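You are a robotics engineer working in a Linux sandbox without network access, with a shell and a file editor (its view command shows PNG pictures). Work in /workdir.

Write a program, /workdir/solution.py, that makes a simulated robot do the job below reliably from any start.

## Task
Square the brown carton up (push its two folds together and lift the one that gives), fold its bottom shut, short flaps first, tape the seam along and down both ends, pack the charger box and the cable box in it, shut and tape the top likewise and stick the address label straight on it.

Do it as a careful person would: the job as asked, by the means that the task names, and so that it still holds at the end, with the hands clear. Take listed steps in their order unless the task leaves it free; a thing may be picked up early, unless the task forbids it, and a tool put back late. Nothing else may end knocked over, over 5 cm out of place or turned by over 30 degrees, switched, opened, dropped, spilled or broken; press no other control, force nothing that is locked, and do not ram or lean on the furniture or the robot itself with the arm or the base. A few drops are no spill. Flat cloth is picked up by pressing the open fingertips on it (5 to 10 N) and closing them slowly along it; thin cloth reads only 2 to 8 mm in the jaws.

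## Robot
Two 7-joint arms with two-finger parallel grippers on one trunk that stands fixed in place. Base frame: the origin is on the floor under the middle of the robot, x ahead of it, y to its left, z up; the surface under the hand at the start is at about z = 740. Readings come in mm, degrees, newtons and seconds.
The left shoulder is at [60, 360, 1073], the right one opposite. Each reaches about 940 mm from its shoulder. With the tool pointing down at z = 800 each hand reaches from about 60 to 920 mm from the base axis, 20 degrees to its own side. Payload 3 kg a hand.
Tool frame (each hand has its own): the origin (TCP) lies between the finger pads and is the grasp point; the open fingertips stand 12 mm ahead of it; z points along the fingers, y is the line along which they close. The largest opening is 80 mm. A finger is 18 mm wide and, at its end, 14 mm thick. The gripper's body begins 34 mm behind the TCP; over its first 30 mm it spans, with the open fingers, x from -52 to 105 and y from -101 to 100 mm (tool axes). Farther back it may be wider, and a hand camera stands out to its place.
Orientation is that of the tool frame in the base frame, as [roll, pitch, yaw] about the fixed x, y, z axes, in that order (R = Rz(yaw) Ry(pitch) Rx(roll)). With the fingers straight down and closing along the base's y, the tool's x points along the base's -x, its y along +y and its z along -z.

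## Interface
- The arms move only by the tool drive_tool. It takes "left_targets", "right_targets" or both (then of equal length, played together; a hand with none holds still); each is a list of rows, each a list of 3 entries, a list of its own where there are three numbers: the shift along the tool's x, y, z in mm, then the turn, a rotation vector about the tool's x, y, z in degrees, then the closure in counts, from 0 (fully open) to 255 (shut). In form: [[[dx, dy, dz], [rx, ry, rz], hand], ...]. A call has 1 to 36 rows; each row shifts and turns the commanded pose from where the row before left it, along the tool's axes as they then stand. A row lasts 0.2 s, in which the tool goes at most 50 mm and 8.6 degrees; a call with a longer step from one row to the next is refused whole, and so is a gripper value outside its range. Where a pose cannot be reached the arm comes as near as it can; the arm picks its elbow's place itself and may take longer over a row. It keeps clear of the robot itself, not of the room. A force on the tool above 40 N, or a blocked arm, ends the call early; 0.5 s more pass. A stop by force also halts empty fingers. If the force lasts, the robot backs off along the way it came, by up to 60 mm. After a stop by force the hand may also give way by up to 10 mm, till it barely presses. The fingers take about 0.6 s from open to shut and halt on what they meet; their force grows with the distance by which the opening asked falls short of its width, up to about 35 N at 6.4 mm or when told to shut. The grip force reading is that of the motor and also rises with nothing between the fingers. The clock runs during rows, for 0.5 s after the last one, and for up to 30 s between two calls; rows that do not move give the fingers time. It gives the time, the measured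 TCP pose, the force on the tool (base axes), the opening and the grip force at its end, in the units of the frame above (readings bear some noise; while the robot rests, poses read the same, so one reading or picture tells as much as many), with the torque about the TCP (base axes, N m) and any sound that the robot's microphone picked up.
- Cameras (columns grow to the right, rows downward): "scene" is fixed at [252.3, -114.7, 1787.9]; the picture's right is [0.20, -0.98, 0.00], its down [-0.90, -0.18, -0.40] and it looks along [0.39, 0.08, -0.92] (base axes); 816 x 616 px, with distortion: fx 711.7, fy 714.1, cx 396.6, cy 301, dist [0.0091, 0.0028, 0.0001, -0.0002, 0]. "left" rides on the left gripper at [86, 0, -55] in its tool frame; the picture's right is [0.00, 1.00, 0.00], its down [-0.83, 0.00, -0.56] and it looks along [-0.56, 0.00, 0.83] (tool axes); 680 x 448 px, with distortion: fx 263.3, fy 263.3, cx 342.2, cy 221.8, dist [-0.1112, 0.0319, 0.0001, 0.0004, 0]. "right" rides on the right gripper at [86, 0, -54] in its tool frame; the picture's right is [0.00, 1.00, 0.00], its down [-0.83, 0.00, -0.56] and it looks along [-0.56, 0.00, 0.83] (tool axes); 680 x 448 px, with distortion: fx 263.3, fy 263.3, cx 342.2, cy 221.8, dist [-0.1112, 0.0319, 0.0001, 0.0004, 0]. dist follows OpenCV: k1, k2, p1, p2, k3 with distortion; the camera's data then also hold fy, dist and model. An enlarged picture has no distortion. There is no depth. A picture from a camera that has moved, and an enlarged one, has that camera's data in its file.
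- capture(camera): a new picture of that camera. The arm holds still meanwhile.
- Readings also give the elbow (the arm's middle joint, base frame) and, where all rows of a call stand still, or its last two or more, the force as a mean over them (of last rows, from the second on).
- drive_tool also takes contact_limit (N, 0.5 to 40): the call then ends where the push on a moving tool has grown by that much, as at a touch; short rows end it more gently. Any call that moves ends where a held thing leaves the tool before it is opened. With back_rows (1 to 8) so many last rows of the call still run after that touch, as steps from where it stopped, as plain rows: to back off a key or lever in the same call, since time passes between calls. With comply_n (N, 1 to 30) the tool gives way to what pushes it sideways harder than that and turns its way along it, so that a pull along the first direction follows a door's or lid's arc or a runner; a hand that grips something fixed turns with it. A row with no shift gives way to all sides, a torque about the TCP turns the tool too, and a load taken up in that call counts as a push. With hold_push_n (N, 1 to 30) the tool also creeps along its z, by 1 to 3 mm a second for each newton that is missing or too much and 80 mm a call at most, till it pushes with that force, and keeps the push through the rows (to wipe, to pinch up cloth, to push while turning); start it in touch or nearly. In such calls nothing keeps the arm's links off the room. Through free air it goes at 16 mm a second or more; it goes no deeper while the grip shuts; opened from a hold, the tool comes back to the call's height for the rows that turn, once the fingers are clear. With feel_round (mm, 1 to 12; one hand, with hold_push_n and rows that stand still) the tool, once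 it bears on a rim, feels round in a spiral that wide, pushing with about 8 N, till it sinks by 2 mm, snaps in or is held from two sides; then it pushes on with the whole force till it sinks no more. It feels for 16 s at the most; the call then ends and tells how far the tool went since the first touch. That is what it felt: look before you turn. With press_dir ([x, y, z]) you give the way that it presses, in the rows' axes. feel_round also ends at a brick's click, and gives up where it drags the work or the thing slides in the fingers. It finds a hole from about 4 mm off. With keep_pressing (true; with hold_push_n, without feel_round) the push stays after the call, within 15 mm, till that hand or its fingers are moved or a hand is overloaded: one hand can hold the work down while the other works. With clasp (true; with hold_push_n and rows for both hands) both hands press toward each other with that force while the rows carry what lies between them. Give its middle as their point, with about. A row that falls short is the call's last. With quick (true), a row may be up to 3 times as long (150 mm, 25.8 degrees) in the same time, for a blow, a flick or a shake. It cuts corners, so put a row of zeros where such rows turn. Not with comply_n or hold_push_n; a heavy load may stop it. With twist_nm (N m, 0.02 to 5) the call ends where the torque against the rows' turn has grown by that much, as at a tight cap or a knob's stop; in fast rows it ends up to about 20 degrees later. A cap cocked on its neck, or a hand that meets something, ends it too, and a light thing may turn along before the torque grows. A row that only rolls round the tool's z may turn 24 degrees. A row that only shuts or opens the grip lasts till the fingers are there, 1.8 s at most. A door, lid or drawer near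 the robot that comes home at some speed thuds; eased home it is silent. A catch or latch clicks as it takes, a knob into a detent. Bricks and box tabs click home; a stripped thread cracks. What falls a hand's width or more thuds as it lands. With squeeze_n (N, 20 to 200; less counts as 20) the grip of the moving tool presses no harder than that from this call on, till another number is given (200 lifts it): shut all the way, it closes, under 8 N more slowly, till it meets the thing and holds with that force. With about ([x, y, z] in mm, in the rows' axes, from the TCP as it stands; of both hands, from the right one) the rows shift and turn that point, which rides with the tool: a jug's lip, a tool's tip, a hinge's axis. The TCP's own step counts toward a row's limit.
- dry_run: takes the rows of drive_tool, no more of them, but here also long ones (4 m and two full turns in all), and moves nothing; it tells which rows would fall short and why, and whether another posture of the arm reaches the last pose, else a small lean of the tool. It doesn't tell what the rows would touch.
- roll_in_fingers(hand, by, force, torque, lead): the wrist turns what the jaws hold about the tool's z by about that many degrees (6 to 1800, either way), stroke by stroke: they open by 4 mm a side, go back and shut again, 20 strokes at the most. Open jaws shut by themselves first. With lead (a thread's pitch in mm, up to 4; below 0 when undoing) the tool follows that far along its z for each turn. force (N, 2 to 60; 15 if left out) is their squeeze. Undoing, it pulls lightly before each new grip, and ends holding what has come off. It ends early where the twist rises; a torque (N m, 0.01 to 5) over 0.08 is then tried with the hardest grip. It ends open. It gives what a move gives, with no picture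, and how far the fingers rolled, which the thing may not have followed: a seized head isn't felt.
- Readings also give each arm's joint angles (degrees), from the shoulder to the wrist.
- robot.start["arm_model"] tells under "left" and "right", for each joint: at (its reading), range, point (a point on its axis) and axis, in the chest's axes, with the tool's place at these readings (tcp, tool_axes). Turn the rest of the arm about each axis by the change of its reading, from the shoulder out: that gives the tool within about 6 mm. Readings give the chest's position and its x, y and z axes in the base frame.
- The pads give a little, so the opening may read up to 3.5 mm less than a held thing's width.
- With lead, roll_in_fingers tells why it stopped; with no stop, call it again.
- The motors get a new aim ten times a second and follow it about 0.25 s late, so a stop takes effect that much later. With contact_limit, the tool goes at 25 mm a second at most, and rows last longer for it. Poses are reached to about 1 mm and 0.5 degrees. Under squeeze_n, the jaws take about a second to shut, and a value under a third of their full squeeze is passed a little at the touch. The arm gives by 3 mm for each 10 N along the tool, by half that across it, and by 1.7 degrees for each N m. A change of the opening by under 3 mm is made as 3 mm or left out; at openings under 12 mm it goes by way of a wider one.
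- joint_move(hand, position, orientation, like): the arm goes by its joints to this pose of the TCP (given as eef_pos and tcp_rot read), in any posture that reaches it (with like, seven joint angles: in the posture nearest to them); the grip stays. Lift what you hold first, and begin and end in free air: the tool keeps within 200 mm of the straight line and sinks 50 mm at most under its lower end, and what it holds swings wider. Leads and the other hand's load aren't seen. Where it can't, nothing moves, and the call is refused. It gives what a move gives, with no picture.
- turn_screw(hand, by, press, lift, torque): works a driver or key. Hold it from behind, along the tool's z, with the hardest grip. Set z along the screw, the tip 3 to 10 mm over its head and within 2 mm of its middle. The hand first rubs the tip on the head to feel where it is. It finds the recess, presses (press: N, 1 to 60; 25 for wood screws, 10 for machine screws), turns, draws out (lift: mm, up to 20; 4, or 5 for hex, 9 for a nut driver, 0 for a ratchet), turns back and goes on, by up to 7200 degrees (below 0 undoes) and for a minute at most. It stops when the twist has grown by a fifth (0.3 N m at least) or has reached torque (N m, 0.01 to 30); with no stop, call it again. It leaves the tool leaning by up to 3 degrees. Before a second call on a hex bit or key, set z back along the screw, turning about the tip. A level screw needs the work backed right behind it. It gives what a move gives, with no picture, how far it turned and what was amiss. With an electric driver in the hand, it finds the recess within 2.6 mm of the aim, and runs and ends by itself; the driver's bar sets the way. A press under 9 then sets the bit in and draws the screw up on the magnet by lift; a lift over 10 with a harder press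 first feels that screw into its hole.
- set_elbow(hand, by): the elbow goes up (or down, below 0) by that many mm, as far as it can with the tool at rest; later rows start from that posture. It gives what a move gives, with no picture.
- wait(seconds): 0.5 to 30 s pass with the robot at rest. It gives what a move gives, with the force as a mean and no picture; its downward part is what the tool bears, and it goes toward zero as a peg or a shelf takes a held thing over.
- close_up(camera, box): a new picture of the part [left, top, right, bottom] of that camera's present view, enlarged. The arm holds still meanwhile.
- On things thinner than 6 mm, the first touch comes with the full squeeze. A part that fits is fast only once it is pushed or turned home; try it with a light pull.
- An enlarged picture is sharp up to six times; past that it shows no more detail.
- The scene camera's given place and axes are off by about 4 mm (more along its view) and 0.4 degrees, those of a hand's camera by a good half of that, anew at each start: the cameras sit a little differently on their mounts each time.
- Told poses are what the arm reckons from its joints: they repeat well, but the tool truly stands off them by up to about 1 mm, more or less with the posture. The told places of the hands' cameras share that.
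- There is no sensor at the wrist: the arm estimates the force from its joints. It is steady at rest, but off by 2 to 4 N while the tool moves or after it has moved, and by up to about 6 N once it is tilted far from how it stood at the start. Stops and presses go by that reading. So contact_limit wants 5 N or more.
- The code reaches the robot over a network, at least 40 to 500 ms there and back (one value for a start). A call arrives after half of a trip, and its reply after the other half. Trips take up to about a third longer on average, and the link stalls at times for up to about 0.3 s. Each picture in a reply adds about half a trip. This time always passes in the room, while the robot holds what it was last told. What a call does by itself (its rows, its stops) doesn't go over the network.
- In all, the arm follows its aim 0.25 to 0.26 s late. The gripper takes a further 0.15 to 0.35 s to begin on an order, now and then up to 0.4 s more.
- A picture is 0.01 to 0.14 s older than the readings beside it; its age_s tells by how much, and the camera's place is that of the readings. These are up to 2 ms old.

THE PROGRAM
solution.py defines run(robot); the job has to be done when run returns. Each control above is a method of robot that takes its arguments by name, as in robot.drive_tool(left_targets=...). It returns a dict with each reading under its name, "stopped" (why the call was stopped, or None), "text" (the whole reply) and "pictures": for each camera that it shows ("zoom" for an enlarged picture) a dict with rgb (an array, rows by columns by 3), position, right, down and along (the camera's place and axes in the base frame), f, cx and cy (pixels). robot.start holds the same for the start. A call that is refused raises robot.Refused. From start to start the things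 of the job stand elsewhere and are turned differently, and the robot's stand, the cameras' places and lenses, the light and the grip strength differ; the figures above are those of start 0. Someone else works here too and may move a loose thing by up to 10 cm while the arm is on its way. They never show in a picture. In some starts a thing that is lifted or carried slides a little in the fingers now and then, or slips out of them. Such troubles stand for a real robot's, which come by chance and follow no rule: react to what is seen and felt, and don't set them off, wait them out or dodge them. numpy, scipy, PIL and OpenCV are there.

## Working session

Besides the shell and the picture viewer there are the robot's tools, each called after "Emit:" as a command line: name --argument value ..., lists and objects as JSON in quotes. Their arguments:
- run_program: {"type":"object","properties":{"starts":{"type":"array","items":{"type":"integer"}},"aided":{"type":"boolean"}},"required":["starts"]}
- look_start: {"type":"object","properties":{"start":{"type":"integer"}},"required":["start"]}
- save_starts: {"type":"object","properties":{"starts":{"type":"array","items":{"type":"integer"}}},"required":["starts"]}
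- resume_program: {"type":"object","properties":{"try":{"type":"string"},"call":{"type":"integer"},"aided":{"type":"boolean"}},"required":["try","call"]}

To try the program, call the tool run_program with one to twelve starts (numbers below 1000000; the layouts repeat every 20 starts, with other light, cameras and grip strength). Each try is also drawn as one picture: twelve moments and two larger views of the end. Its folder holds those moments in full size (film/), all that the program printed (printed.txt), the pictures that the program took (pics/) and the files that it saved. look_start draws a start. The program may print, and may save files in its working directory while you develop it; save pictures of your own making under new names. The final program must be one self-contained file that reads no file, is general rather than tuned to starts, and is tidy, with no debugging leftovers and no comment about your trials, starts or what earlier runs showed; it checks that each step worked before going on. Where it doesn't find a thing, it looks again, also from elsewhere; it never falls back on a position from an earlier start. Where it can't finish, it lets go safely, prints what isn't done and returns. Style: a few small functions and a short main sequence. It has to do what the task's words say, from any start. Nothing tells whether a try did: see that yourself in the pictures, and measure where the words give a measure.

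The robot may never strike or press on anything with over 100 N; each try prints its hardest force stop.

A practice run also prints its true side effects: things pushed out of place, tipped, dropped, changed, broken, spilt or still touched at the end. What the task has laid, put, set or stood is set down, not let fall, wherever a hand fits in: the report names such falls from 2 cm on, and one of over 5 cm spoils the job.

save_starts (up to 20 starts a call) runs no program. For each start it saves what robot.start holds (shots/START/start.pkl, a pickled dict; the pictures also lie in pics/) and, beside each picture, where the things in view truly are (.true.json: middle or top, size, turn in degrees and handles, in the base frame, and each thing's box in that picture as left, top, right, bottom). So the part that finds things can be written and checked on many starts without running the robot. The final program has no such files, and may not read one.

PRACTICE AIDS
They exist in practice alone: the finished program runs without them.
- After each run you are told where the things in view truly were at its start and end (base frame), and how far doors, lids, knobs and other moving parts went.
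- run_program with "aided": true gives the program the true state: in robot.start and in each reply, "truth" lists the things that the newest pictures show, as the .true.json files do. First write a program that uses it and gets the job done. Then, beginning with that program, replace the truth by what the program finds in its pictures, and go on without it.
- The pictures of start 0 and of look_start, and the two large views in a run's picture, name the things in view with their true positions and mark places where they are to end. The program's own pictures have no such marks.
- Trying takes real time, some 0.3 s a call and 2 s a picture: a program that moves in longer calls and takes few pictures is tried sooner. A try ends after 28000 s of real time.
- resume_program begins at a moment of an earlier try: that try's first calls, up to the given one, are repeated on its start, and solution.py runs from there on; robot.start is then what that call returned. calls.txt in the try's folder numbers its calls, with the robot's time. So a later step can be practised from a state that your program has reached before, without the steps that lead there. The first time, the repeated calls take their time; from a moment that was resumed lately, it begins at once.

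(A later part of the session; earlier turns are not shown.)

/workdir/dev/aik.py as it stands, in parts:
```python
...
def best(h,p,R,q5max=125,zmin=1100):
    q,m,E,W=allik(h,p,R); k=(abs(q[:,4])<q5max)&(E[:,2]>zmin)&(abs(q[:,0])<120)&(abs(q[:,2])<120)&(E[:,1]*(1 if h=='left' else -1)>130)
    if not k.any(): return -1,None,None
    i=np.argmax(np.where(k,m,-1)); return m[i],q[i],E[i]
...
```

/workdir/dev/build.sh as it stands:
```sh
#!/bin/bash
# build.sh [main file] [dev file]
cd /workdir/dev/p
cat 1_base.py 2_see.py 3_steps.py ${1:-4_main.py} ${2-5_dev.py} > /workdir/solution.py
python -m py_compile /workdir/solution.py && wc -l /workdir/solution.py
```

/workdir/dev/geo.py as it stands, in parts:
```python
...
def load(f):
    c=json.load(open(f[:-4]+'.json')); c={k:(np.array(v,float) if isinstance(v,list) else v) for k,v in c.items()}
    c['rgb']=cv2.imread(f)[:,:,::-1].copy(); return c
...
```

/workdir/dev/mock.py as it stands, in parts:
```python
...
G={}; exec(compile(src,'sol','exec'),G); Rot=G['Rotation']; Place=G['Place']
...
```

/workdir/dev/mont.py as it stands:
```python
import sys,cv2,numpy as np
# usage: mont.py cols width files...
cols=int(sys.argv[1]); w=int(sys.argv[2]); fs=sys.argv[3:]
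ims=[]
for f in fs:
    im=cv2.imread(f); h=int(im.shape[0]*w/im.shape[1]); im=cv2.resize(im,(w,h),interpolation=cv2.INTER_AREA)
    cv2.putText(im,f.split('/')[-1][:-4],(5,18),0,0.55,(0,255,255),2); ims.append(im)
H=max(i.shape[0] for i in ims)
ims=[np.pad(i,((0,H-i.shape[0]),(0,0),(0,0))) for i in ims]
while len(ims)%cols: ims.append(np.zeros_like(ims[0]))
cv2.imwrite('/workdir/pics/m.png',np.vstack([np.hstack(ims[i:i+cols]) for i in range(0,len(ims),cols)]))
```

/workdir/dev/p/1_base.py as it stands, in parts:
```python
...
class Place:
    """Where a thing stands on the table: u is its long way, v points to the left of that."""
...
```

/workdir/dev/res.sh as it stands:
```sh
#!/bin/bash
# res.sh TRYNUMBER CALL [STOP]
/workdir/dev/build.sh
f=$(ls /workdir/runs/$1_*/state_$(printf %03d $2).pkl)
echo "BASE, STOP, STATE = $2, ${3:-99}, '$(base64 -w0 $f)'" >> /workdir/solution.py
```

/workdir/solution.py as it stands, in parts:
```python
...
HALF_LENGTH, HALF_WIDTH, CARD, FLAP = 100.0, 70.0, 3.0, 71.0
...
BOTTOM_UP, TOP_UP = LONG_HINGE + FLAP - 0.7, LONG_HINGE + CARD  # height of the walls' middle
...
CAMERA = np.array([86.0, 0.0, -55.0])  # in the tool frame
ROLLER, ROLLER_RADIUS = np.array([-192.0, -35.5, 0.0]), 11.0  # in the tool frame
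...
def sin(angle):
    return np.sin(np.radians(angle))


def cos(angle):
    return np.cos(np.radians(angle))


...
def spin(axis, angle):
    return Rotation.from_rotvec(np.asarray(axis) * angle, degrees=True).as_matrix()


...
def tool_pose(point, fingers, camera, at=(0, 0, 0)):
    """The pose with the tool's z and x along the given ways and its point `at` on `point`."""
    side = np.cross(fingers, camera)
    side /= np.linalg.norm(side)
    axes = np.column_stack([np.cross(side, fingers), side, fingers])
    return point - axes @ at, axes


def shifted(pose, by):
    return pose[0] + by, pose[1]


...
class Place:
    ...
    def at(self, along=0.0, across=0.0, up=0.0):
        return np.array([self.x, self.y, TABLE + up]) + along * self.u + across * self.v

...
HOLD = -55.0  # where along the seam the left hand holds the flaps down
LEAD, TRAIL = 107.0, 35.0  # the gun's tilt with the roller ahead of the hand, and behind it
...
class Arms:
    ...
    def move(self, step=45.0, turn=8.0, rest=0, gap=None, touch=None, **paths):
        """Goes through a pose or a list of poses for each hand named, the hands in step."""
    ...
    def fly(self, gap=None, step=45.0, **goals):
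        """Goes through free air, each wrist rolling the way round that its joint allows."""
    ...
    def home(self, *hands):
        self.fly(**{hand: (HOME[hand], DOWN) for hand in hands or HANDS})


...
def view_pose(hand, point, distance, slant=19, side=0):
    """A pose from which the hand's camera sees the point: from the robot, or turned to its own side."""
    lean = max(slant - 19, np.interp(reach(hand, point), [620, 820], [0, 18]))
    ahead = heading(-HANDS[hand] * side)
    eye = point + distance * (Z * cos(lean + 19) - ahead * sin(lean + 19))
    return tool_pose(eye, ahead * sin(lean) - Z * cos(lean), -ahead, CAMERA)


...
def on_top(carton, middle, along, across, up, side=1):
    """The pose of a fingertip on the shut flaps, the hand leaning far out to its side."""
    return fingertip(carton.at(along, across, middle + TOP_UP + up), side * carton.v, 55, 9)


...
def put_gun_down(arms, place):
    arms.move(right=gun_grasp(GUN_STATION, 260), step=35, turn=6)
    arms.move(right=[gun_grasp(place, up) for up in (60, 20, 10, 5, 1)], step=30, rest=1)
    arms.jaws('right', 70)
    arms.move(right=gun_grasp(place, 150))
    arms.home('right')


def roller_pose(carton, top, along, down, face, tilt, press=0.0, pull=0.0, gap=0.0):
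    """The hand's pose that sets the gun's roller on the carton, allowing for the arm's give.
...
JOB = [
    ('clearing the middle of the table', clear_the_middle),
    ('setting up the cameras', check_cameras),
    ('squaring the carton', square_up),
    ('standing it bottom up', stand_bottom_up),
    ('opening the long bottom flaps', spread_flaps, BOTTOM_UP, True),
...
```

```bash
cd /workdir; for r in 042 043; do echo $r; grep -E 'lay_tape' runs/${r}_start9/log.txt; done; head -c 1500 runs/045_start1/calls.txt; echo; cat dev/mock.py; cat dev/lay.py
```

```text
042
#108 t240 lay_tape:756 R[779,-184,1156] F[-1,-3,-4] T[-0.1,-0.2,-0.1] o22
#109 t243 lay_tape:757 R[756,-16,1032] F[0,-2,-3] T[-0.1,-0.1,0.0] o22
#110 t245 lay_tape:758 R[728,-20,1039] F[6,0,-3] T[0.1,-1.1,-0.1] o22
#111 t247 lay_tape:759 R[728,-21,1087] F[5,-1,-4] T[0.0,-1.0,-0.2] o22 heard: rip
#112 t249 lay_tape:760 R[727,-20,1097] F[3,-3,13] T[-0.2,0.6,0.0] o22 heard: rip
#113 t251 lay_tape:762 R[674,-26,1096] F[3,-1,10] T[-0.1,0.8,0.2] o22 heard: rip
#114 t254 lay_tape:763 L[520,12,927] F[0,2,13] T[0.1,-0.0,0.1] o0
#115 t262 lay_tape:765 R[450,-56,1064] F[2,1,4] T[0.0,-0.6,0.3] o22 heard: rip, rip
#116 t263 lay_tape:765 R[446,-56,1060] F[2,-1,4] T[-0.1,-0.8,0.2] o22 heard: rip
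#117 t267 lay_tape:766 R[296,-76,1051] F[2,0,6] T[-0.0,-1.1,0.1] o23 heard: rip, rip, rip
#118 t270 lay_tape:767 R[294,-76,1005] F[-2,-3,8] T[0.2,-1.8,-0.0] o28 heard: rip, rip
#119 t272 lay_tape:769 R[348,-69,1043] F[-1,0,13] T[0.0,-2.0,-0.1] o32 heard: rip, rip
#120 t274 lay_tape:770 R[345,-70,1163] F[-2,0,-5] T[0.0,-0.0,-0.2] o22 heard: rip
#121 t277 lay_tape:771 R[526,-247,1173] F[1,-1,-3] T[-0.1,0.0,0.4] o22 heard: snap
043
#108 t240 lay_tape:761 R[779,-184,1155] F[-1,-3,-4] T[-0.1,-0.2,-0.1] o22
#109 t243 lay_tape:762 R[756,-16,1032] F[0,-2,-3] T[-0.2,-0.2,0.1] o22
#110 t245 lay_tape:763 R[729,-20,1038] F[7,-1,-2] T[0.0,-1.1,0.1] o22
#111 t247 lay_tape:764 R[728,-20,1087] F[4,-1,-3] T[0.0,-0.9,-0.2] o22 heard: rip
#112 t249 lay_tape:765 R[727,-20,1098] F[3,-3,13] T[-0.3,0.6,-0.0] o22 heard: rip
#113 t251 lay_tape:767 R[674,-26,1097] F[3,-1,10] T[-0.2,0.8,0.3] o22 heard: rip
#114 t254 lay_tape:768 L[519,12,927] F[0,2,13] T[0.1,-0.0,0.1] o0
#115 t262 lay_tape:770 R[450,-56,1065] F[1,0,4] T[-0.0,-0.8,0.2] o22 heard: rip
#116 t263 lay_tape:770 R[446,-56,1060] F[1,-1,6] T[-0.1,-0.9,0.2] o22
#117 t267 lay_tape:771 R[292,-76,1053] F[1,0,6] T[-0.1,-1.0,0.0] o23 heard: rip, rip, rip
#118 t270 lay_tape:772 R[294,-76,1046] F[-6,-3,-4] T[-0.1,0.7,-0.3] o22 heard: rip
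#119 t272 lay_tape:774 R[293,-76,1004] F[-3,-1,-2] T[-0.1,0.6,-0.0] o22
#120 t274 lay_tape:775 R[348,-70,1039] F[-5,-3,-4] T[-0.2,0.9,-0.1] o22 heard: rip, snap
#121 t276 lay_tape:776 R[345,-70,1165] F[0,-1,-3] T[-0.0,0.0,0.1] o22
#122 t278 lay_tape:777 R[525,-248,1174] F[0,0,-3] T[-0.1,-0.1,-0.1] o22
1 1.8 s drive_tool
2 2.0 s capture
3 2.2 s capture
4 7.9 s drive_tool
5 9.9 s drive_tool
6 10.0 s capture
7 12.5 s drive_tool
8 14.6 s drive_tool
9 16.7 s drive_tool
10 18.6 s drive_tool
11 20.6 s drive_tool
12 22.7 s drive_tool
13 24.9 s drive_tool
14 26.2 s drive_tool
15 28.4 s drive_tool
16 28.6 s capture
17 30.7 s drive_tool
18 32.7 s drive_tool
19 34.8 s drive_tool
20 36.7 s drive_tool
21 38.3 s drive_tool
22 40.5 s drive_tool
23 42.6 s drive_tool
24 43.9 s drive_tool
25 46.5 s drive_tool
26 49.1 s drive_tool
27 49.3 s capture
28 52.7 s drive_tool
29 54.4 s drive_tool
30 57.9 s drive_tool
31 59.3 s drive_tool
32 61.3 s drive_tool
33 61.5 s capture
34 63.7 s drive_tool
35 63.8 s capture
36 66.3 s drive_tool
37 69.6 s drive_tool
38 69.7 s capture
39 74.4 s drive_tool
40 74.6 s capture
41 77.8 s drive_tool
42 81.1 s drive_tool
43 81.2 s capture
44 85.0 s drive_tool
45 85.2 s capture
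46 86.6 s drive_tool
47 86.8 s capture
48 91.0 s drive_tool
49 92.9 s drive_tool
50 95.3 s drive_tool
51 100.8 s drive_tool
52 105.1 s drive_tool
53 113.8 s wait
54 117.2 s drive_tool
55 118.7 s drive_tool
56 122.2 s drive_tool
57 125.1 s drive_tool
58 125.2 s capture
59 133.0 s drive_tool
60 135.0 s drive_tool
61 136.9 s drive_tool
62 141.5 s drive_tool
63 142.9 s drive_tool
64 144.4 s drive_tool
65 146.3 s drive_tool
66 152.0 s drive_tool
67 154.5 s drive_tool
68 154.6 s capture
69 160.8 s drive_tool
70 162.6 s drive_tool
71 165.7 s drive_tool
72 170.6 s drive_tool
73 173.0 s drive_tool
74 173
"""offline reach check: python mock.py layout..."""
import sys,re,json,glob,inspect; sys.path.insert(0,'/workdir/dev')
import numpy as np, aik
np.set_printoptions(precision=0,suppress=True,linewidth=200)
src=''.join(open('/workdir/dev/p/'+f).read() for f in ('1_base.py','2_see.py','3_steps.py','4_main.py'))
G={}; exec(compile(src,'sol','exec'),G); Rot=G['Rotation']; Place=G['Place']
def true_place(T,k):
    if k=='flat': t=T['brown carton']; p=np.array(t['centre'][:2])+70*G['heading'](t['yaw'])[:2]; return Place(*p,t['yaw'])
    t=T[{'gun':'red tape gun','label':'address label'}.get(k,k+' box')]; return Place(*t['centre'][:2],t['yaw']+(0 if k=='gun' else 90))
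G['true_place']=true_place
GUN={2:(757,-575,15),3:(680,-640,-10),6:(680,-550,10),7:(700,-520,5),9:(690,-480,15),10:(600,-520,25),13:(600,-500,15),14:(700,-470,25),15:(720,-440,-12),16:(640,-530,0),18:(716,-436,-3)}
HAND=np.array([[x,y,z] for x in(-19,19) for y in(-101,-50,0,50,101) for z in(-41,-110)]+[[-52,y,z] for y in(-16,16) for z in(-46,-83)]+[[95,y,-49] for y in(-13,13)]+[[107,y,-68] for y in(-13,13)])
class R:
    def __init__(s,n):
        s.P={'left':(np.array([500.,250,1050]),G['DOWN']),'right':(np.array([550.,-250,1020]),G['DOWN'])}; s.q={h:np.array([5,-10,7,135,3,55,10.]) for h in s.P}; s.t=0; s.log={}; s.open={'left':80,'right':80}
        T={}
        for f in glob.glob(f'/workdir/shots/{n}/pics/*.true.json'):
            for v in json.load(open(f)).values():
                if isinstance(v,list): T.update({t['name'].replace('brown carton ',''):t for t in v if isinstance(t,dict)})
        if 'red tape gun' not in T: T['red tape gun']=dict(centre=GUN[n][:2],yaw=GUN[n][2])
        if 'brown carton' not in T: t=T['inside']; T['brown carton']=dict(centre=np.array(t.get('centre',t.get('top')))-44*G['heading'](t['yaw']-90),yaw=t['yaw'])
        s.seen={'carton' if k=='flat' else k:G['true_place'](T,k) for k in ('flat','gun','label','charger','cable')}
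        s.start=s.rep()
    def rep(s):
        r=dict(clock=s.t,stopped=None,text='')
        st=[f.function for f in inspect.stack(0)]
        for h,(p,M) in s.P.items():
            r[h+'_eef_pos']=p; r[h+'_tcp_rot']=Rot.from_matrix(M).as_euler('xyz',degrees=True); r[h+'_joint angles']=s.q[h]; r[h+'_force']=[0,0,0]; r[h+'_torque']=[0,0,0]
            r[h+'_opening']=50 if 'pick_box' in st else 3 if 'swing' in st else 22
        return r
    def wait(s,seconds): s.t+=seconds; return s.rep()
    def drive_tool(s,**k):
        st=[f for f in inspect.stack(0) if f.filename=='sol' and f.function not in('drive','move','both','fly','jaws','attempt','run','home','roll','locate')]
        key=(st[-1].function if st else 'run',s.stage)
        for h in s.P:
            rows=k.get(h+'_targets',[]); assert len(rows)<=36
            for i,(d,w,g) in enumerate(rows):
                assert np.linalg.norm(d)<=50 and np.linalg.norm(w)<=8.6,(key,d,w)
                p,M=s.P[h]; s.P[h]=p,M=p+M@d,M@Rot.from_rotvec(w,degrees=True).as_matrix()
                if i%2==0 or i==len(rows)-1:
                    q,m,E,W=aik.allik(h,p,M,3); ok=(abs(q[:,4])<150)&(E[:,2]>1050)&(E[:,1]*G['HANDS'][h]>100)&(abs(q[:,0])<130)&(abs(q[:,2])<130)&(abs(q[:,6]-s.q[h][6])<70)
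                    if ok.any():
                        j=np.argmax(np.where(ok,np.minimum(m,30)-0.15*abs(q-s.q[h]).max(1),-1e3)); s.q[h]=q[j]; mm=m[ok].max()
                    else: mm=-1
                    pts=p+HAND@M.T; L=s.seen['label']; d=pts-L.at(12); fd=(np.abs(np.c_[d@L.u,d@L.v,pts[:,2]-740])-[72,60,76]).max(1).min()
                    e=s.log.setdefault(key+(h,),[99,None,999,999,999])
                    if mm<e[0]: e[0],e[1]=mm,(st[0].lineno if st else 0,p,s.q[h])
                    e[2]=min(e[2],pts[:,2].min()-740); e[3]=min(e[3],fd); e[4]=min(e[4],(765+.65*(pts[:,2]-740)-pts[:,0])[pts[:,1]<100].min(initial=999))
        s.t+=0.2*max(len(v) for v in k.values() if isinstance(v,list))+0.8
        return s.rep()
def look(arms,hand,kind,guess,middle=0,farther=0,side=0):
    _,up,d,sl=G['KINDS'][kind]; arms.fly(**{hand:G['view_pose'](hand,guess.at(up=up+middle),d+farther,sl,side)})
    st=[f for f in inspect.stack(0)]; fn=[f.function for f in st]
    if kind=='flat' and getattr(arms,'dr',0): return G['FLAT_STATION']
    if kind=='flat': arms.dr=1
    if 'spread_flaps' in fn: return Place(guess.x,guess.y,guess.yaw,-45,0 if st[fn.index('spread_flaps')].frame.f_locals['long'] else -28)
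    return guess
G['look']=look
def go(n,verbose):
    r=R(n); r.stage=0; G['survey']=lambda a:dict(r.seen)
    t=G['turn_over']
    def to(*a): r.stage=1; return t(*a)
    G['turn_over']=to; G['print']=lambda *a:None; G['run'](r); G['turn_over']=t
    print('layout',n,'time',int(r.t))
    for k,e in r.log.items():
        if verbose or e[0]<12 or e[3]<10 or e[4]<0: print(' ',*k,f'm{e[0]:.0f}',*e[1],f'tab{e[2]:.0f} feed{e[3]:.0f} board{e[4]:.0f}')
for n in sys.argv[2:]: go(int(n),sys.argv[1]=='v')
import sys; sys.argv=['x','q']; exec(open('/workdir/dev/mock.py').read())
import cv2
tiles=[]
for n in range(20):
    s=R(n).seen
    im=np.full((300,560,3),255,np.uint8)
    def px(p): return (int((450-p[1])/2.1),int((930-p[0])/2.1))
    def rect(P,l,w,c,off=0): cv2.polylines(im,[np.array([px(P.at(off+a*l/2,b*w/2)) for a,b in((1,1),(1,-1),(-1,-1),(-1,1))])],True,c,2)
    rect(s['carton'],340,243,(40,90,140)); rect(s['charger'],85,52,(200,60,0)); rect(s['cable'],100,48,(0,120,255)); rect(s['label'],120,118,(0,0,0),14); rect(s['gun'],306,125,(0,0,220))
    cv2.circle(im,px(s['carton'].at(-170)),4,(0,0,0),-1)
    T={}
    for f in glob.glob(f'/workdir/shots/{n}/pics/*.true.json'):
        for v in json.load(open(f)).values():
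            if isinstance(v,list): T.update({t['name']:t for t in v if isinstance(t,dict)})
    if n==0: print(list(T))
    for k,t in T.items():
        if 'board' in k or 'sheet' in k or 'instr' in k: rect(Place(*t['centre'][:2],t['yaw']),*t['size'][:2],(0,160,0))
    for P in G['PARKING']: cv2.circle(im,px(P.at()),6,(160,160,160),1)
    cv2.putText(im,str(n),(5,25),0,.8,(0,0,0),2); cv2.rectangle(im,(0,0),(559,299),(0,0,0),1)
    tiles.append(im)
cv2.imwrite('/workdir/pics/lay.png',cv2.resize(np.vstack([np.hstack(tiles[i:i+4]) for i in range(0,20,4)]),None,fx=.75,fy=.75,interpolation=cv2.INTER_AREA))
```

```bash
cd /workdir/dev; sed -i "s/ o{r\[h + '_opening'\]:.0f}\"/ o{r[h + '_opening']:.1f} g{r[h + '_grip_force']:.0f}\"/" p/5_dev.py; grep -n "_opening" p/5_dev.py
cat > p/x1.py <<'E'
def xp(arms, seen, middle):
    carton = seen['carton']
    top, end, drop = middle + TOP_UP - 0.5, HALF_LENGTH + CARD, 45
    def roll(*poses, step=10):
        arms.move(right=[roller_pose(carton, top, *pose) for pose in poses], step=step, turn=6, rest=2)
        return arms.heard
    def say(tag):
        r = arms.reply
        print(tag, f"T{np.dot(r['right_torque'], carton.v) - T0:.2f} F{np.dot(r['right_force'], carton.u):.1f},{r['right_force'][2]:.1f} o{r['right_opening']:.1f} g{r['right_grip_force']:.0f} L{np.dot(r['left_force'], carton.u):.0f}", arms.heard[6:])
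    arms.move(right=shifted(roller_pose(carton, top, end, -70, 0, LEAD, 0, 0, 20), -170 * carton.v), step=35, turn=6)
    roll((end, -70, 0, LEAD, 0, 0, 20), step=30)
    for depth in (0, 3, 5, 7, 9, 12, 16):
        roll((end, drop, 0, LEAD, 0, 0, 18), step=30)
        T0 = np.dot(arms.reply['right_torque'], carton.v)
        roll((end, drop, 0, LEAD, 0, 0, -depth), step=6); say(f'd{depth}')
        roll((end, drop - 12, 0, LEAD, 0, 0, -depth), step=6); say('  up')
        roll((end, drop - 12, 0, LEAD, 0, 0, 20), (end, -70, 0, LEAD, 0, 0, 20), step=20); say('  off')
JOB[9] = ('x', xp, BOTTOM_UP)
E
sed -i 's#runs/$1_\*/#runs/$1*/#' res.sh; ./res.sh 045_start1 106 10; cat p/x1.py >> ../solution.py
```

```text
28:        print(f"#{self.robot._n - 1 + BASE} t{r['clock']:.0f} {f.name}:{f.lineno}", *[f"{h[0].upper()}{np.round(r[h + '_eef_pos']).astype(int).tolist()} F{np.round(r[h + '_force']).astype(int).tolist()} T{np.round(r[h + '_torque'], 1).tolist()} o{r[h + '_opening']:.1f} g{r[h + '_grip_force']:.0f}".replace(', ', ',') for h in rows],
920 /workdir/solution.py
```

Emit:
resume_program --try "045_start1" --call 106 --aided true

```text
start 1: the program ran to its end; ended at 317 s after 30 calls; force stops 0; side effects: pc carton back bottom is still touched; pc carton front bottom is still touched; pc gun is still touched; picture: runs/046_start1/film.png
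truly, at the start (base frame, mm): brown carton middle [629.0, -121.0, 742.0], turned -107.0 degrees; charger box middle [653.0, 101.0, 758.0], turned -41.0 degrees; brown carton inside top [586.0, -108.0, 813.0], turned -107.0 degrees; cable box middle [710.0, 241.0, 753.0], turned -124.0 degrees; address label middle [876.0, 153.0, 815.0], turned -79.0 degrees; brown carton back wall middle [588.0, -254.0, 751.0], turned to 178.0 degrees (shut 90.0, open 0.0); brown carton back top flap middle [671.0, -279.0, 751.0], turned to 0.0 degrees (shut 90.0, open 0.0); brown carton back bottom flap middle [506.0, -230.0, 751.0], turned to 0.0 degrees (shut 90.0, open 0.0); red tape gun middle [645.0, -484.0, 769.0], turned 7.0 degrees; brown carton front top flap middle [711.0, -145.0, 742.0], turned to 0.0 degrees (shut 90.0, open 0.0); brown carton left wall middle [637.0, -92.0, 748.0], turned to 2.0 degrees (shut 90.0, open 0.0); brown carton front bottom flap middle [546.0, -96.0, 742.0], turned to 0.0 degrees (shut 90.0, open 0.0); brown carton left top flap middle [716.0, -115.0, 748.0], turned to 0.0 degrees (shut 90.0, open 0.0); brown carton left bottom flap middle [558.0, -68.0, 748.0], turned to 0.0 degrees (shut 90.0, open 0.0); leaflet middle [979.0, -169.0, 873.0], turned -91.0 degrees
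truly, at the end (base frame, mm): brown carton middle [528.0, 30.0, 861.0], turned -172.0 degrees; charger box middle [419.0, 263.0, 758.0], turned -90.0 degrees; brown carton inside top [538.0, -41.0, 906.0], turned -172.0 degrees; cable box middle [544.0, 263.0, 753.0], turned -90.0 degrees; address label middle [876.0, 153.0, 815.0], turned -79.0 degrees; brown carton right bottom flap middle [469.0, -52.0, 907.0], turned to 91.4 degrees (shut 90.0, open 0.0); brown carton back bottom flap middle [537.0, -78.0, 912.0], turned to 90.4 degrees (shut 90.0, open 0.0); brown carton front bottom flap middle [533.0, -5.0, 913.0], turned to 88.3 degrees (shut 90.0, open 0.0); red tape gun middle [757.0, -4.0, 1103.0], turned 148.0 degrees; brown carton right wall middle [434.0, -55.0, 861.0], turned to 87.5 degrees (shut 90.0, open 0.0); brown carton back wall middle [542.0, -113.0, 861.0], turned to 92.5 degrees (shut 90.0, open 0.0); brown carton left bottom flap middle [600.0, -31.0, 908.0], turned to 90.9 degrees (shut 90.0, open 0.0); brown carton right top flap middle [434.0, -55.0, 779.0], turned to 0.0 degrees (shut 90.0, open 0.0); brown carton left wall middle [636.0, -28.0, 861.0], turned to 87.5 degrees (shut 90.0, open 0.0); brown carton back top flap middle [541.0, -112.0, 775.0], turned to 1.5 degrees (shut 90.0, open 0.0); brown carton front top flap middle [528.0, 30.0, 775.0], turned to 0.7 degrees (shut 90.0, open 0.0)
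truly, parts that move: brown carton back wall turns from 90 (shut) to 0 (open) degrees: 178 at the start, 45 to 178 on the way, 92.5 at the end; brown carton back top flap turns from 90 (shut) to 0 (open) degrees: 0 at the start, 0 to 2.3 on the way, 1.5 at the end; brown carton back bottom flap turns from 90 (shut) to 0 (open) degrees: 0 at the start, -59.2 to 90.4 on the way, 90.4 at the end; brown carton front top flap turns from 90 (shut) to 0 (open) degrees: 0 at the start, 0 to 0.8 on the way, 0.7 at the end; brown carton left wall turns from 90 (shut) to 0 (open) degrees: 2 at the start, 2 to 135 on the way, 87.5 at the end; brown carton front bottom flap turns from 90 (shut) to 0 (open) degrees: 0 at the start, -63.6 to 90.4 on the way, 88.3 at the end; brown carton left top flap turns from 90 (shut) to 0 (open) degrees: 0 at the start, 0 to 0 on the way, -0 at the end; brown carton left bottom flap turns from 90 (shut) to 0 (open) degrees: 0 at the start, 0 to 159.5 on the way, 90.9 at the end
== 9 xp @106
d0 T-0.10 F-1.7,-4.1 o22.1 g22 L-3 
  up T-0.08 F-2.2,-5.2 o22.1 g22 L-3 
  off T-0.08 F-3.5,-4.8 o22.1 g22 L-2 
d3 T-0.39 F-0.1,-4.3 o22.1 g22 L-3 
  up T-0.29 F-0.1,-4.6 o22.1 g22 L-3 
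  off T-0.07 F-2.6,-4.4 o22.1 g22 L-2 
d5 T-0.42 F1.7,-4.4 o22.1 g22 L-3 
  up T-0.37 F0.2,-5.8 o22.1 g22 L-3 
  off T0.12 F-1.4,-4.1 o22.1 g22 L-2 
d7 T-0.55 F2.0,-4.0 o22.1 g22 L-3 
  up T-0.58 F0.6,-5.1 o22.1 g22 L-2 
  off T0.08 F-1.8,-4.8 o22.1 g22 L-2 
d9 T-0.69 F2.4,-4.1 o22.2 g22 L-3 
  up T-0.52 F0.2,-4.1 o22.4 g22 L-3 
  off T0.04 F-2.1,-3.9 o22.1 g22 L-2 
d12 T-0.51 F1.4,-3.9 o22.7 g23 L-3 
  up T-0.59 F0.7,-4.7 o22.7 g22 L-3 
  off T0.03 F-1.6,-3.5 o22.1 g22 L-2 
d16 T-0.65 F1.3,-4.2 o23.0 g22 L-3 
  up T-0.54 F0.6,-4.4 o23.2 g23 L-2 
  off T-0.13 F-2.6,-4.4 o22.1 g22 L-2 
== 10 turn_over @136
```

```bash
cd /workdir; ls runs/027*/pics runs/02[0-9]*/pics 2>/dev/null | grep -c zoom; ls -la runs/00[1-9]*/pics/*zoom*.png runs/01*/pics/*zoom*.png 2>/dev/null | awk '{print $NF}' | head -40; cat dev/gfit.py | head -30
```

```text
6
runs/002_start15/pics/001_zoom.png
runs/002_start15/pics/002_zoom.png
runs/003_start15/pics/001_zoom.png
runs/003_start15/pics/002_zoom.png
runs/003_start15/pics/006_zoom.png
runs/003_start15/pics/007_zoom.png
runs/004_start15/pics/003_zoom.png
runs/004_start15/pics/006_zoom.png
runs/004_start15/pics/008_zoom.png
runs/004_start15/pics/010_zoom.png
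runs/004_start15/pics/011_zoom.png
runs/005_start15/pics/006_zoom.png
runs/005_start15/pics/008_zoom.png
runs/005_start15/pics/011_zoom.png
runs/005_start15/pics/013_zoom.png
runs/014_start9/pics/013_zoom.png
runs/014_start9/pics/015_zoom.png
runs/014_start9/pics/017_zoom.png
runs/014_start9/pics/020_zoom.png
runs/014_start9/pics/022_zoom.png
runs/014_start9/pics/026_zoom.png
runs/014_start9/pics/029_zoom.png
runs/014_start9/pics/031_zoom.png
runs/015_start9/pics/015_zoom.png
runs/015_start9/pics/019_zoom.png
runs/015_start9/pics/025_zoom.png
runs/015_start9/pics/029_zoom.png
runs/015_start9/pics/035_zoom.png
runs/015_start9/pics/039_zoom.png
runs/015_start9/pics/045_zoom.png
runs/015_start9/pics/049_zoom.png
from vtest import *
from scipy.optimize import minimize
F=[('/workdir/runs/040_start9/pics/003_right.png',Place(651,-476,14))]+[(glob.glob(f'/workdir/shots/{n}/pics/*_right.png')[0],truth(n)['gun']) for n in (1,4,8,11,12,17)]
F+=[(f'/workdir/runs/{f}.png',Place(651,-476,14)) for f in ('013_start9/pics/003_right',)]
D=[]
for f,t in F:
    v=View(load(f)); D.append((v,v.blobs('red')[0],t,[t.x,t.y,t.yaw]))
def parts(s):
    x0,x1,yc,a,b,r,z=s
    ring=np.array([heading(k) for k in range(0,360,15)])
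    e=np.c_[np.zeros(24),yc+a*ring[:,0],29+b*ring[:,1]]
    return [np.r_[e+x0*X,e+x1*X],ring*r+[40,9,z]]
def mis(v,blob,n,s):
    d=v.draw(Place(*n),parts(s)); return 1-cv2.sumElems(cv2.min(d,blob))[0]/cv2.sumElems(cv2.max(d,blob))[0]
def nm(f,x,size): x=np.array(x,float); return minimize(f,x,method='Nelder-Mead',options=dict(initial_simplex=x+size*np.eye(len(x)+1,len(x)),xatol=.05,fatol=1,maxfev=600)).x
s=[-153,-27,-16,11,16,35,54]
for it in range(6):
    for v,b,t,n in D: n[:]=nm(lambda x:mis(v,b,x,s),n,2)
    s=nm(lambda s:sum(mis(v,b,n,s) for v,b,t,n in D),s,2); print(s.round(1))
for v,b,t,n in D: print(np.round(np.array(n)-[t.x,t.y,t.yaw],1),round(mis(v,b,n,s),3),v.eye)
```

```bash
cd /workdir; python dev/mont.py 4 420 runs/004_start15/pics/*zoom.png runs/005_start15/pics/*zoom.png runs/003_start15/pics/00[67]_zoom.png
```

```text
(no output)
```

View /workdir/pics/m.png

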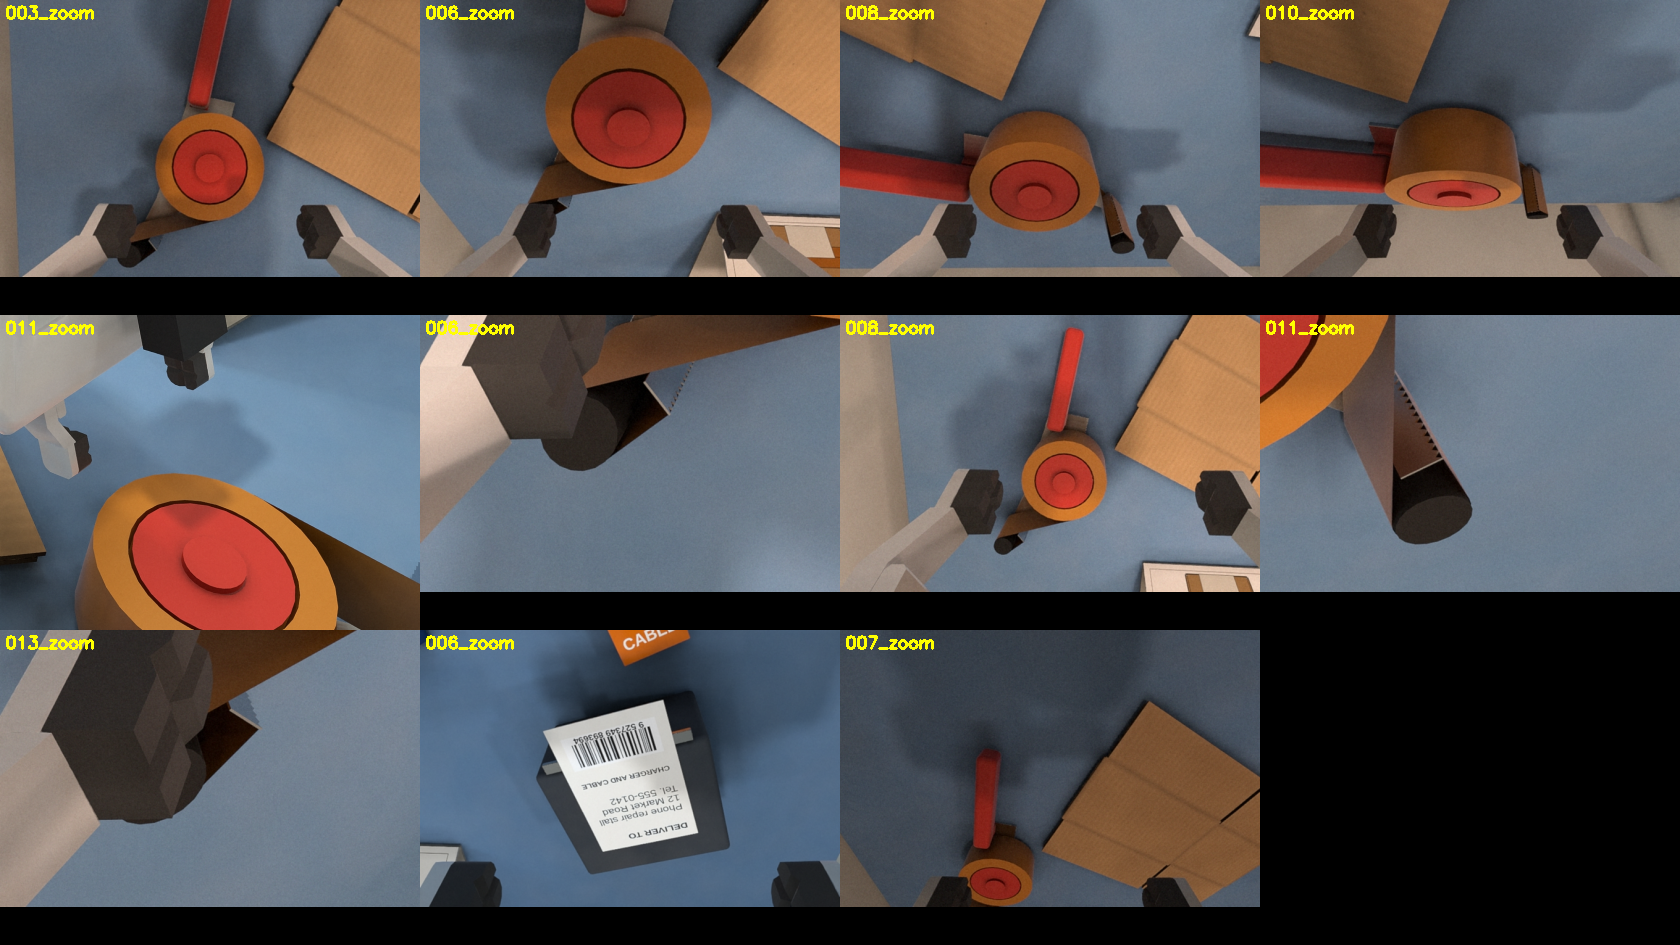

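```bash
cd /workdir/dev
cat > p/x1.py <<'E'
def roller_pose(carton, top, along, down, face, tilt, gap=0.0, wind=0.0):
    normal = carton.u * cos(face) + Z * sin(face)
    roller = carton.at(along, 0, top - down) + normal * (ROLLER_RADIUS + gap)
    point, axes = tool_pose(roller, carton.v, Z * sin(tilt) - carton.u * cos(tilt), ROLLER)
    return point, spin(carton.v, wind) @ axes

def xp(arms, seen, middle):
    carton = seen['carton']
    top, end, drop = middle + TOP_UP - 0.5, HALF_LENGTH + CARD, 48
    FAR, UP, NEAR = 120, 92, 33
    wind = np.interp(arms.reply['right_grip_force'], [22, 36], [28, 12])
    def roll(tag, *poses, step=10):
        arms.move(right=[roller_pose(carton, top, *pose) for pose in poses], step=step, turn=6, rest=2)
        r = arms.reply
        print(tag, f"T{np.dot(r['right_torque'], carton.v):.2f} F{np.dot(r['right_force'], carton.u):.1f},{r['right_force'][2]:.1f} o{r['right_opening']:.1f} L{np.dot(r['left_force'], carton.u):.0f},{r['left_force'][2]:.0f}", arms.heard[6:])
        return r['right_force'][2]
    arms.move(right=shifted(roller_pose(carton, top, end, -70, 0, FAR, 20), -170 * carton.v), step=35, turn=6)
    roll('in', (end, -70, 0, FAR, 20), (end, drop, 0, FAR, 18), step=30)
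    roll('touch', (end, drop, 0, FAR, -2), step=6)
    roll('wind', (end, drop, 0, FAR, -2, wind))
    roll('up', (end, 25, 0, FAR, -2, wind), step=6)
    roll('up', (end, 4, 0, FAR, -2, wind), step=6)
    roll('unw', (end, 4, 0, FAR, 0, 0), (end, 4, 0, FAR, 6, 0))
    free = roll('hop', (end, 0, 45, 110, 12), (end - 12, 0, 90, UP, 14))
    gap = 2
    for _ in range(4):
        push = roll('land', (end - 12, 0, 90, UP, gap), step=4) - free
        if push > 10: break
        gap -= min(3, 0.25 * (14 - push))
    print('gap', gap)
    roll('top', (HOLD + 103, 0, 90, UP, gap))
    arms.move(step=15, left=[on_top(carton, middle, *spot) for spot in
                             ((HOLD, -6, 15), (HOLD, 50, 15), (-10, 52, 12), (-10, 52, -9))])
    roll('top', (-20, 0, 90, UP, gap))
    roll('top', (8 - end, 0, 90, UP, gap))
    roll('turn', *[(8 - end, 0, 90, tilt, gap + 2) for tilt in np.linspace(UP, NEAR, 11)])
    roll('hop', (-end, 0, 100, NEAR, 4), (-end, 0, 135, NEAR, 10), (-end, 10, 180, NEAR, 10))
    roll('touch', (-end, 10, 180, NEAR, -2), step=6)
    roll('wind', (-end, 10, 180, NEAR, -2, -wind))
    roll('down', (-end, 30, 180, NEAR, -2, -wind), step=6)
    roll('down', (-end, drop, 180, NEAR, -2, -wind), step=6)
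    roll('cut', (-end, drop, 180, 55, -2, -wind))
    roll('unw', (-end, drop, 180, 55, 0, 0))
    roll('off', (-end, drop, 180, 55, 20), (-end, -60, 180, 70, 45), step=25)
    arms.move(right=shifted(roller_pose(carton, top, -60, -70, 180, 90), -200 * carton.v), step=35, turn=6)
    print(arms.heard)
    arms.move(left=[on_top(carton, middle, -10, 60, 30), on_top(carton, middle, -10, 160, 150)])
    peek(arms, seen, middle, True)
    put_gun_down(arms, seen['gun'])
JOB[9] = ('x', xp, BOTTOM_UP)
E
cat > p/6_peek.py <<'E'
def peek(arms, seen, middle, top=False):
    c=seen['carton']
    tgt=c.at(-103,0,middle+30); arms.fly(left=view_pose('left',tgt,200,50)); arms.robot.close_up(camera='left',box=[220,60,460,240])
    tgt=c.at(103,0,middle+20)
    arms.fly(left=tool_pose(tgt+c.u*110+Z*210,-Z,X,CAMERA)); arms.robot.close_up(camera='left',box=[220,90,460,270])
    if top:
        arms.fly(left=view_pose('left',c.at(up=middle+53),260)); arms.robot.close_up(camera='left',box=[180,20,500,280])
    arms.home('left')
E
./res.sh 045_start1 106 10; cat p/6_peek.py p/x1.py >> ../solution.py
```

```text
920 /workdir/solution.py
```

Emit:
resume_program --try "045_start1" --call 106 --aided true

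```text
start 1: the program ran to its end; ended at 266 s after 4 calls; force stops 0; side effects: pc carton back bottom is still touched; pc carton front bottom is still touched; pc gun is still touched; picture: runs/047_start1/film.png
truly, at the start (base frame, mm): brown carton middle [629.0, -121.0, 742.0], turned -107.0 degrees; charger box middle [653.0, 101.0, 758.0], turned -41.0 degrees; brown carton inside top [586.0, -108.0, 813.0], turned -107.0 degrees; cable box middle [710.0, 241.0, 753.0], turned -124.0 degrees; address label middle [876.0, 153.0, 815.0], turned -79.0 degrees; brown carton back wall middle [588.0, -254.0, 751.0], turned to 178.0 degrees (shut 90.0, open 0.0); brown carton back top flap middle [671.0, -279.0, 751.0], turned to 0.0 degrees (shut 90.0, open 0.0); brown carton back bottom flap middle [506.0, -230.0, 751.0], turned to 0.0 degrees (shut 90.0, open 0.0); red tape gun middle [645.0, -484.0, 769.0], turned 7.0 degrees; brown carton front top flap middle [711.0, -145.0, 742.0], turned to 0.0 degrees (shut 90.0, open 0.0); brown carton left wall middle [637.0, -92.0, 748.0], turned to 2.0 degrees (shut 90.0, open 0.0); brown carton front bottom flap middle [546.0, -96.0, 742.0], turned to 0.0 degrees (shut 90.0, open 0.0); brown carton left top flap middle [716.0, -115.0, 748.0], turned to 0.0 degrees (shut 90.0, open 0.0); brown carton left bottom flap middle [558.0, -68.0, 748.0], turned to 0.0 degrees (shut 90.0, open 0.0); leaflet middle [979.0, -169.0, 873.0], turned -91.0 degrees
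truly, at the end (base frame, mm): brown carton middle [528.0, 30.0, 861.0], turned -172.0 degrees; charger box middle [419.0, 263.0, 758.0], turned -90.0 degrees; cable box middle [544.0, 263.0, 753.0], turned -90.0 degrees; address label middle [876.0, 153.0, 815.0], turned -79.0 degrees; brown carton right bottom flap middle [469.0, -52.0, 907.0], turned to 91.1 degrees (shut 90.0, open 0.0); brown carton back bottom flap middle [537.0, -78.0, 912.0], turned to 90.4 degrees (shut 90.0, open 0.0); brown carton front bottom flap middle [533.0, -6.0, 913.0], turned to 88.4 degrees (shut 90.0, open 0.0); red tape gun middle [761.0, -3.0, 959.0], turned 158.0 degrees; brown carton right wall middle [434.0, -56.0, 861.0], turned to 87.4 degrees (shut 90.0, open 0.0); brown carton left bottom flap middle [600.0, -31.0, 908.0], turned to 90.8 degrees (shut 90.0, open 0.0); brown carton right top flap middle [434.0, -55.0, 779.0], turned to 0.0 degrees (shut 90.0, open 0.0); brown carton left wall middle [636.0, -28.0, 861.0], turned to 87.4 degrees (shut 90.0, open 0.0); brown carton front top flap middle [528.0, 30.0, 775.0], turned to 0.4 degrees (shut 90.0, open 0.0); brown carton left top flap middle [636.0, -28.0, 779.0], turned to -0.0 degrees (shut 90.0, open 0.0); leaflet middle [979.0, -169.0, 873.0], turned -91.0 degrees; label feeder middle [902.0, 158.0, 777.0], turned -79.0 degrees
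truly, parts that move: brown carton back wall turns from 90 (shut) to 0 (open) degrees: 178 at the start, 178 to 178 on the way, 178 at the end; brown carton back top flap turns from 90 (shut) to 0 (open) degrees: 0 at the start, 0 to 0 on the way, 0 at the end; brown carton back bottom flap turns from 90 (shut) to 0 (open) degrees: 0 at the start, 0 to 90.4 on the way, 90.4 at the end; brown carton front top flap turns from 90 (shut) to 0 (open) degrees: 0 at the start, 0 to 0.7 on the way, 0.4 at the end; brown carton left wall turns from 90 (shut) to 0 (open) degrees: 2 at the start, 2 to 87.4 on the way, 87.4 at the end; brown carton front bottom flap turns from 90 (shut) to 0 (open) degrees: 0 at the start, 0 to 88.4 on the way, 88.4 at the end; brown carton left top flap turns from 90 (shut) to 0 (open) degrees: 0 at the start, 0 to 0 on the way, -0 at the end; brown carton left bottom flap turns from 90 (shut) to 0 (open) degrees: 0 at the start, 0 to 90.8 on the way, 90.8 at the end
== 9 xp @106
in T0.21 F-2.2,-4.6 o22.1 L-3,23 
touch T0.26 F-1.7,-3.3 o22.1 L-3,23 
HITCH ['xp:949', 'roll:942', 'move:156'] right hand out of reach, approached as far as the arm can: row 5 (row 5: joint 1, 7 at its end (1 is at the shoulder); short by 2.0 mm and 3.0 degrees)
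```

```bash
cd /workdir/dev; cat aik.py; python - <<'E'
import pickle
s=pickle.load(open('/workdir/shots/1/start.pkl','rb'))
for j in s['arm_model']['right']['joints'] if 'joints' in s['arm_model']['right'] else [s['arm_model']['right']]: print(j)
E
```

```text
import numpy as np
RG=np.array([[-164,164],[-99,99],[-164,164],[6,174],[-164,164],[-33,179],[-209,119.]])
def Rz(a):
    c,s=np.cos(a),np.sin(a);o=np.zeros_like(a);return np.stack([c,-s,o,s,c,o,o,o,o+1],-1).reshape(a.shape+(3,3))
def Ry(a):
    c,s=np.cos(a),np.sin(a);o=np.zeros_like(a);return np.stack([c,o,s,o,o+1,o,-s,o,c],-1).reshape(a.shape+(3,3))
def allik(h,p,R,dq=1.5):
    """returns q (n,7), elbow (n,3), wrist (n,3)"""
    S=np.array([60,360 if h=='left' else -360,1073.]); sg=-1 if h=='left' else 1
    q7=np.radians(np.arange(-209,119.1,dq)); R6=R@Rz(-sg*q7); W=p-207*R[:,2]+88*R6[:,:,0]
    d=S-W; L=np.linalg.norm(d,axis=1); a=np.hypot(316,82.5); b=np.hypot(384,82.5)
    with np.errstate(invalid='ignore'):
        q4=np.pi-np.arccos((a*a+b*b-L*L)/(2*a*b))+np.arctan2(82.5,316)+np.arctan2(82.5,384)
        f=(np.swapaxes(Ry(q4),1,2)@np.array([-82.5,0,-316]))+np.array([82.5,0,-384])
        v=np.einsum('nji,nj->ni',R6,d); r=np.hypot(v[:,0],v[:,2]); ph=np.arctan2(-v[:,0],v[:,2]); out=[]
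        for s in (1,-1):
            q6=ph+s*np.arccos(f[:,2]/r); q6=(q6+np.pi/2)%(2*np.pi)-np.pi/2
            v5=np.einsum('nij,nj->ni',Ry(q6),v); q5=np.arctan2(-v5[:,1]*np.sign(f[:,0]),v5[:,0]*np.sign(f[:,0]))
            R3=R6@Ry(-q6)@Rz(-q5)@Ry(-q4); E=S+R3@np.array([82.5,0,316])
            for t in (1,-1):
                q2=t*np.arccos(R3[:,2,2]); q1=np.arctan2(t*R3[:,1,2],t*R3[:,0,2]); q3=np.arctan2(t*R3[:,2,1],-t*R3[:,2,0])
                out.append(np.hstack([np.degrees(np.stack([sg*q1,q2,sg*q3,q4,sg*q5,q6,q7],1)),E,W]))
    o=np.vstack(out); o=o[np.isfinite(o).all(1)]; q=o[:,:7]
    m=np.minimum(q-RG[:,0],RG[:,1]-q).min(1); k=m>0
    return q[k],m[k],o[k,7:10],o[k,10:]
def best(h,p,R,q5max=125,zmin=1100):
    q,m,E,W=allik(h,p,R); k=(abs(q[:,4])<q5max)&(E[:,2]>zmin)&(abs(q[:,0])<120)&(abs(q[:,2])<120)&(E[:,1]*(1 if h=='left' else -1)>130)
    if not k.any(): return -1,None,None
    i=np.argmax(np.where(k,m,-1)); return m[i],q[i],E[i]
if __name__=='__main__':
    from lib import *
    import kin
    for h,p in (('left',V(463.5,268.7,1055)),('right',V(566.6,-223,993.8))):
        R=rot(V(1,2,.5),30)@DOWN
        q,m,E,W=allik(h,p,R); print(len(q),max(np.linalg.norm(kin.fk(h,x)[0]-p) for x in q),best(h,p,R))
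{'at': [4.87, 2.3, 2.46, 123.77, -0.08, 53.87, 7.35], 'range': [[-164.0, 164.0], [-99.0, 99.0], [-164.0, 164.0], [6.0, 174.0], [-164.0, 164.0], [-33.0, 179.0], [-209.0, 119.0]], 'point': [[60.0, -360.0, 0.0], [60.0, -360.0, 0.0], [72.6, -358.9, 315.7], [154.4, -348.4, 312.4], [510.4, -302.4, 153.0], [510.4, -302.4, 153.0], [597.8, -291.0, 46.1]], 'axis': [[0.0, 0.0, 1.0], [-0.0848, 0.9964, 0.0], [0.04, 0.0034, 0.9992], [-0.1275, 0.9918, 0.0017], [0.8016, 0.1041, -0.5888], [-0.1283, 0.9917, 0.0006], [0.0009, 0.0007, -1.0]], 'slides': [False, False, False, False, False, False, False], 'tcp': [597.9, -290.9, -53.9], 'tool_axes': [[-1.0, -0.0004, -0.0009], [-0.0004, 1.0, 0.0007], [0.0009, 0.0007, -1.0]]}
```

```bash
cd /workdir/dev; cat > t3.py <<'E'
import sys; sys.argv=['x','q']; exec(open('/workdir/dev/mock.py').read()); globals().update({k:v for k,v in G.items() if not k.startswith('__')})
def rp(c,top,along,down,face,tilt,gap=0,wind=0,flip=False):
    n=c.u*cos(face)+Z*sin(face); r=c.at(along,0,top-down)+n*(11+gap)
    p,a=tool_pose(r,c.v,Z*sin(tilt)-c.u*cos(tilt),ROLLER); a=spin(c.v,wind)@a
    return p,(a@np.diag([-1,-1,1]) if flip else a)
for st in ((535,-40,8),(535,-40,-5),(535,-60,-15),(535,-60,-25)):
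  c=Place(*st); print(st)
  for flip in (False,True):
    for top in (174,107):
      out=[]
      for a in ((103,48,0,120,-2,0),(103,48,0,120,-2,30),(103,4,0,120,-2,30),(-95,0,90,33,0,0),(-103,0,135,33,10,0),(-103,10,180,33,-2,-30),(-103,48,180,33,-2,-30)):
        m,q,E=aik.best('right',*rp(c,top,*a,flip=flip),q5max=150,zmin=1050); out.append(f'{m:.0f}'+(f'({q[6]:.0f},{q[5]:.0f},{q[3]:.0f})' if m>0 else ''))
      print(' ',flip,top,*out)
E
python t3.py
```

```text
(535, -40, 8)
  False 174 30(90,81,65) -1 2(-208,54,71) 11(-185,-22,148) 13(-186,-20,153) 7(112,-26,156) 8(110,-25,153)
  False 107 32(86,78,62) 2(116,78,62) 1(118,83,64) 10(-198,-23,146) 9(-200,-21,150) 8(110,-25,150) 8(-78,53,166)
  True 174 43(-90,90,65) 43(-60,90,65) 47(-58,90,66) 11(-5,-22,148) 13(-6,-20,153) 12(-41,-21,151) 12(-48,-21,150)
  True 107 35(-94,94,62) 35(-64,94,62) 41(-62,89,64) 10(-18,-23,146) 12(-20,-21,150) 11(-54,-22,148) 8(102,53,166)
(535, -40, -5)
  False 174 37(82,62,84) 7(112,62,84) 4(115,63,84) 18(-101,6,156) 15(-101,9,159) 16(-138,8,158) 15(-134,10,159)
  False 107 42(78,83,81) 12(108,63,81) 8(110,61,83) 16(-96,10,157) 15(-107,10,159) 15(-131,12,159) 15(-126,16,159)
  True 174 54(-98,83,84) 54(-68,83,84) 58(-65,81,84) 18(79,6,156) 15(79,9,159) 16(42,8,158) 15(46,10,159)
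  True 107 47(-102,83,81) 47(-72,83,81) 52(-70,84,83) 16(84,10,157) 15(73,10,159) 15(49,12,159) 15(54,16,159)
(535, -60, -15)
  False 174 44(74,55,95) 14(104,55,95) 10(109,50,96) 13(-86,28,161) 8(-70,38,166) 11(-119,33,163) 13(-142,28,161)
  False 107 49(70,74,93) 19(100,53,93) 16(103,53,95) 16(-114,24,158) 13(-113,29,161) 15(-152,25,159) 16(-146,28,158)
  True 174 61(-106,69,95) 61(-76,69,95) 61(-71,74,96) 13(94,28,161) 8(110,38,166) 11(61,33,163) 13(38,28,161)
  True 107 55(-108,80,94) 55(-78,80,94) 59(-77,72,95) 16(66,24,158) 13(67,29,161) 15(28,25,159) 16(34,28,158)
(535, -60, -25)
  False 174 54(66,51,105) 24(96,41,105) 19(100,38,106) -1 -1 -1 -1
  False 107 57(61,60,103) 28(91,36,103) 25(94,37,105) -1 -1 -1 15(-150,48,156)
  True 174 61(-113,61,106) 61(-83,61,106) 65(-80,53,106) -1 -1 -1 -1
  True 107 57(-119,60,103) 57(-89,60,103) 60(-86,56,105) -1 -1 -1 15(30,48,156)
```

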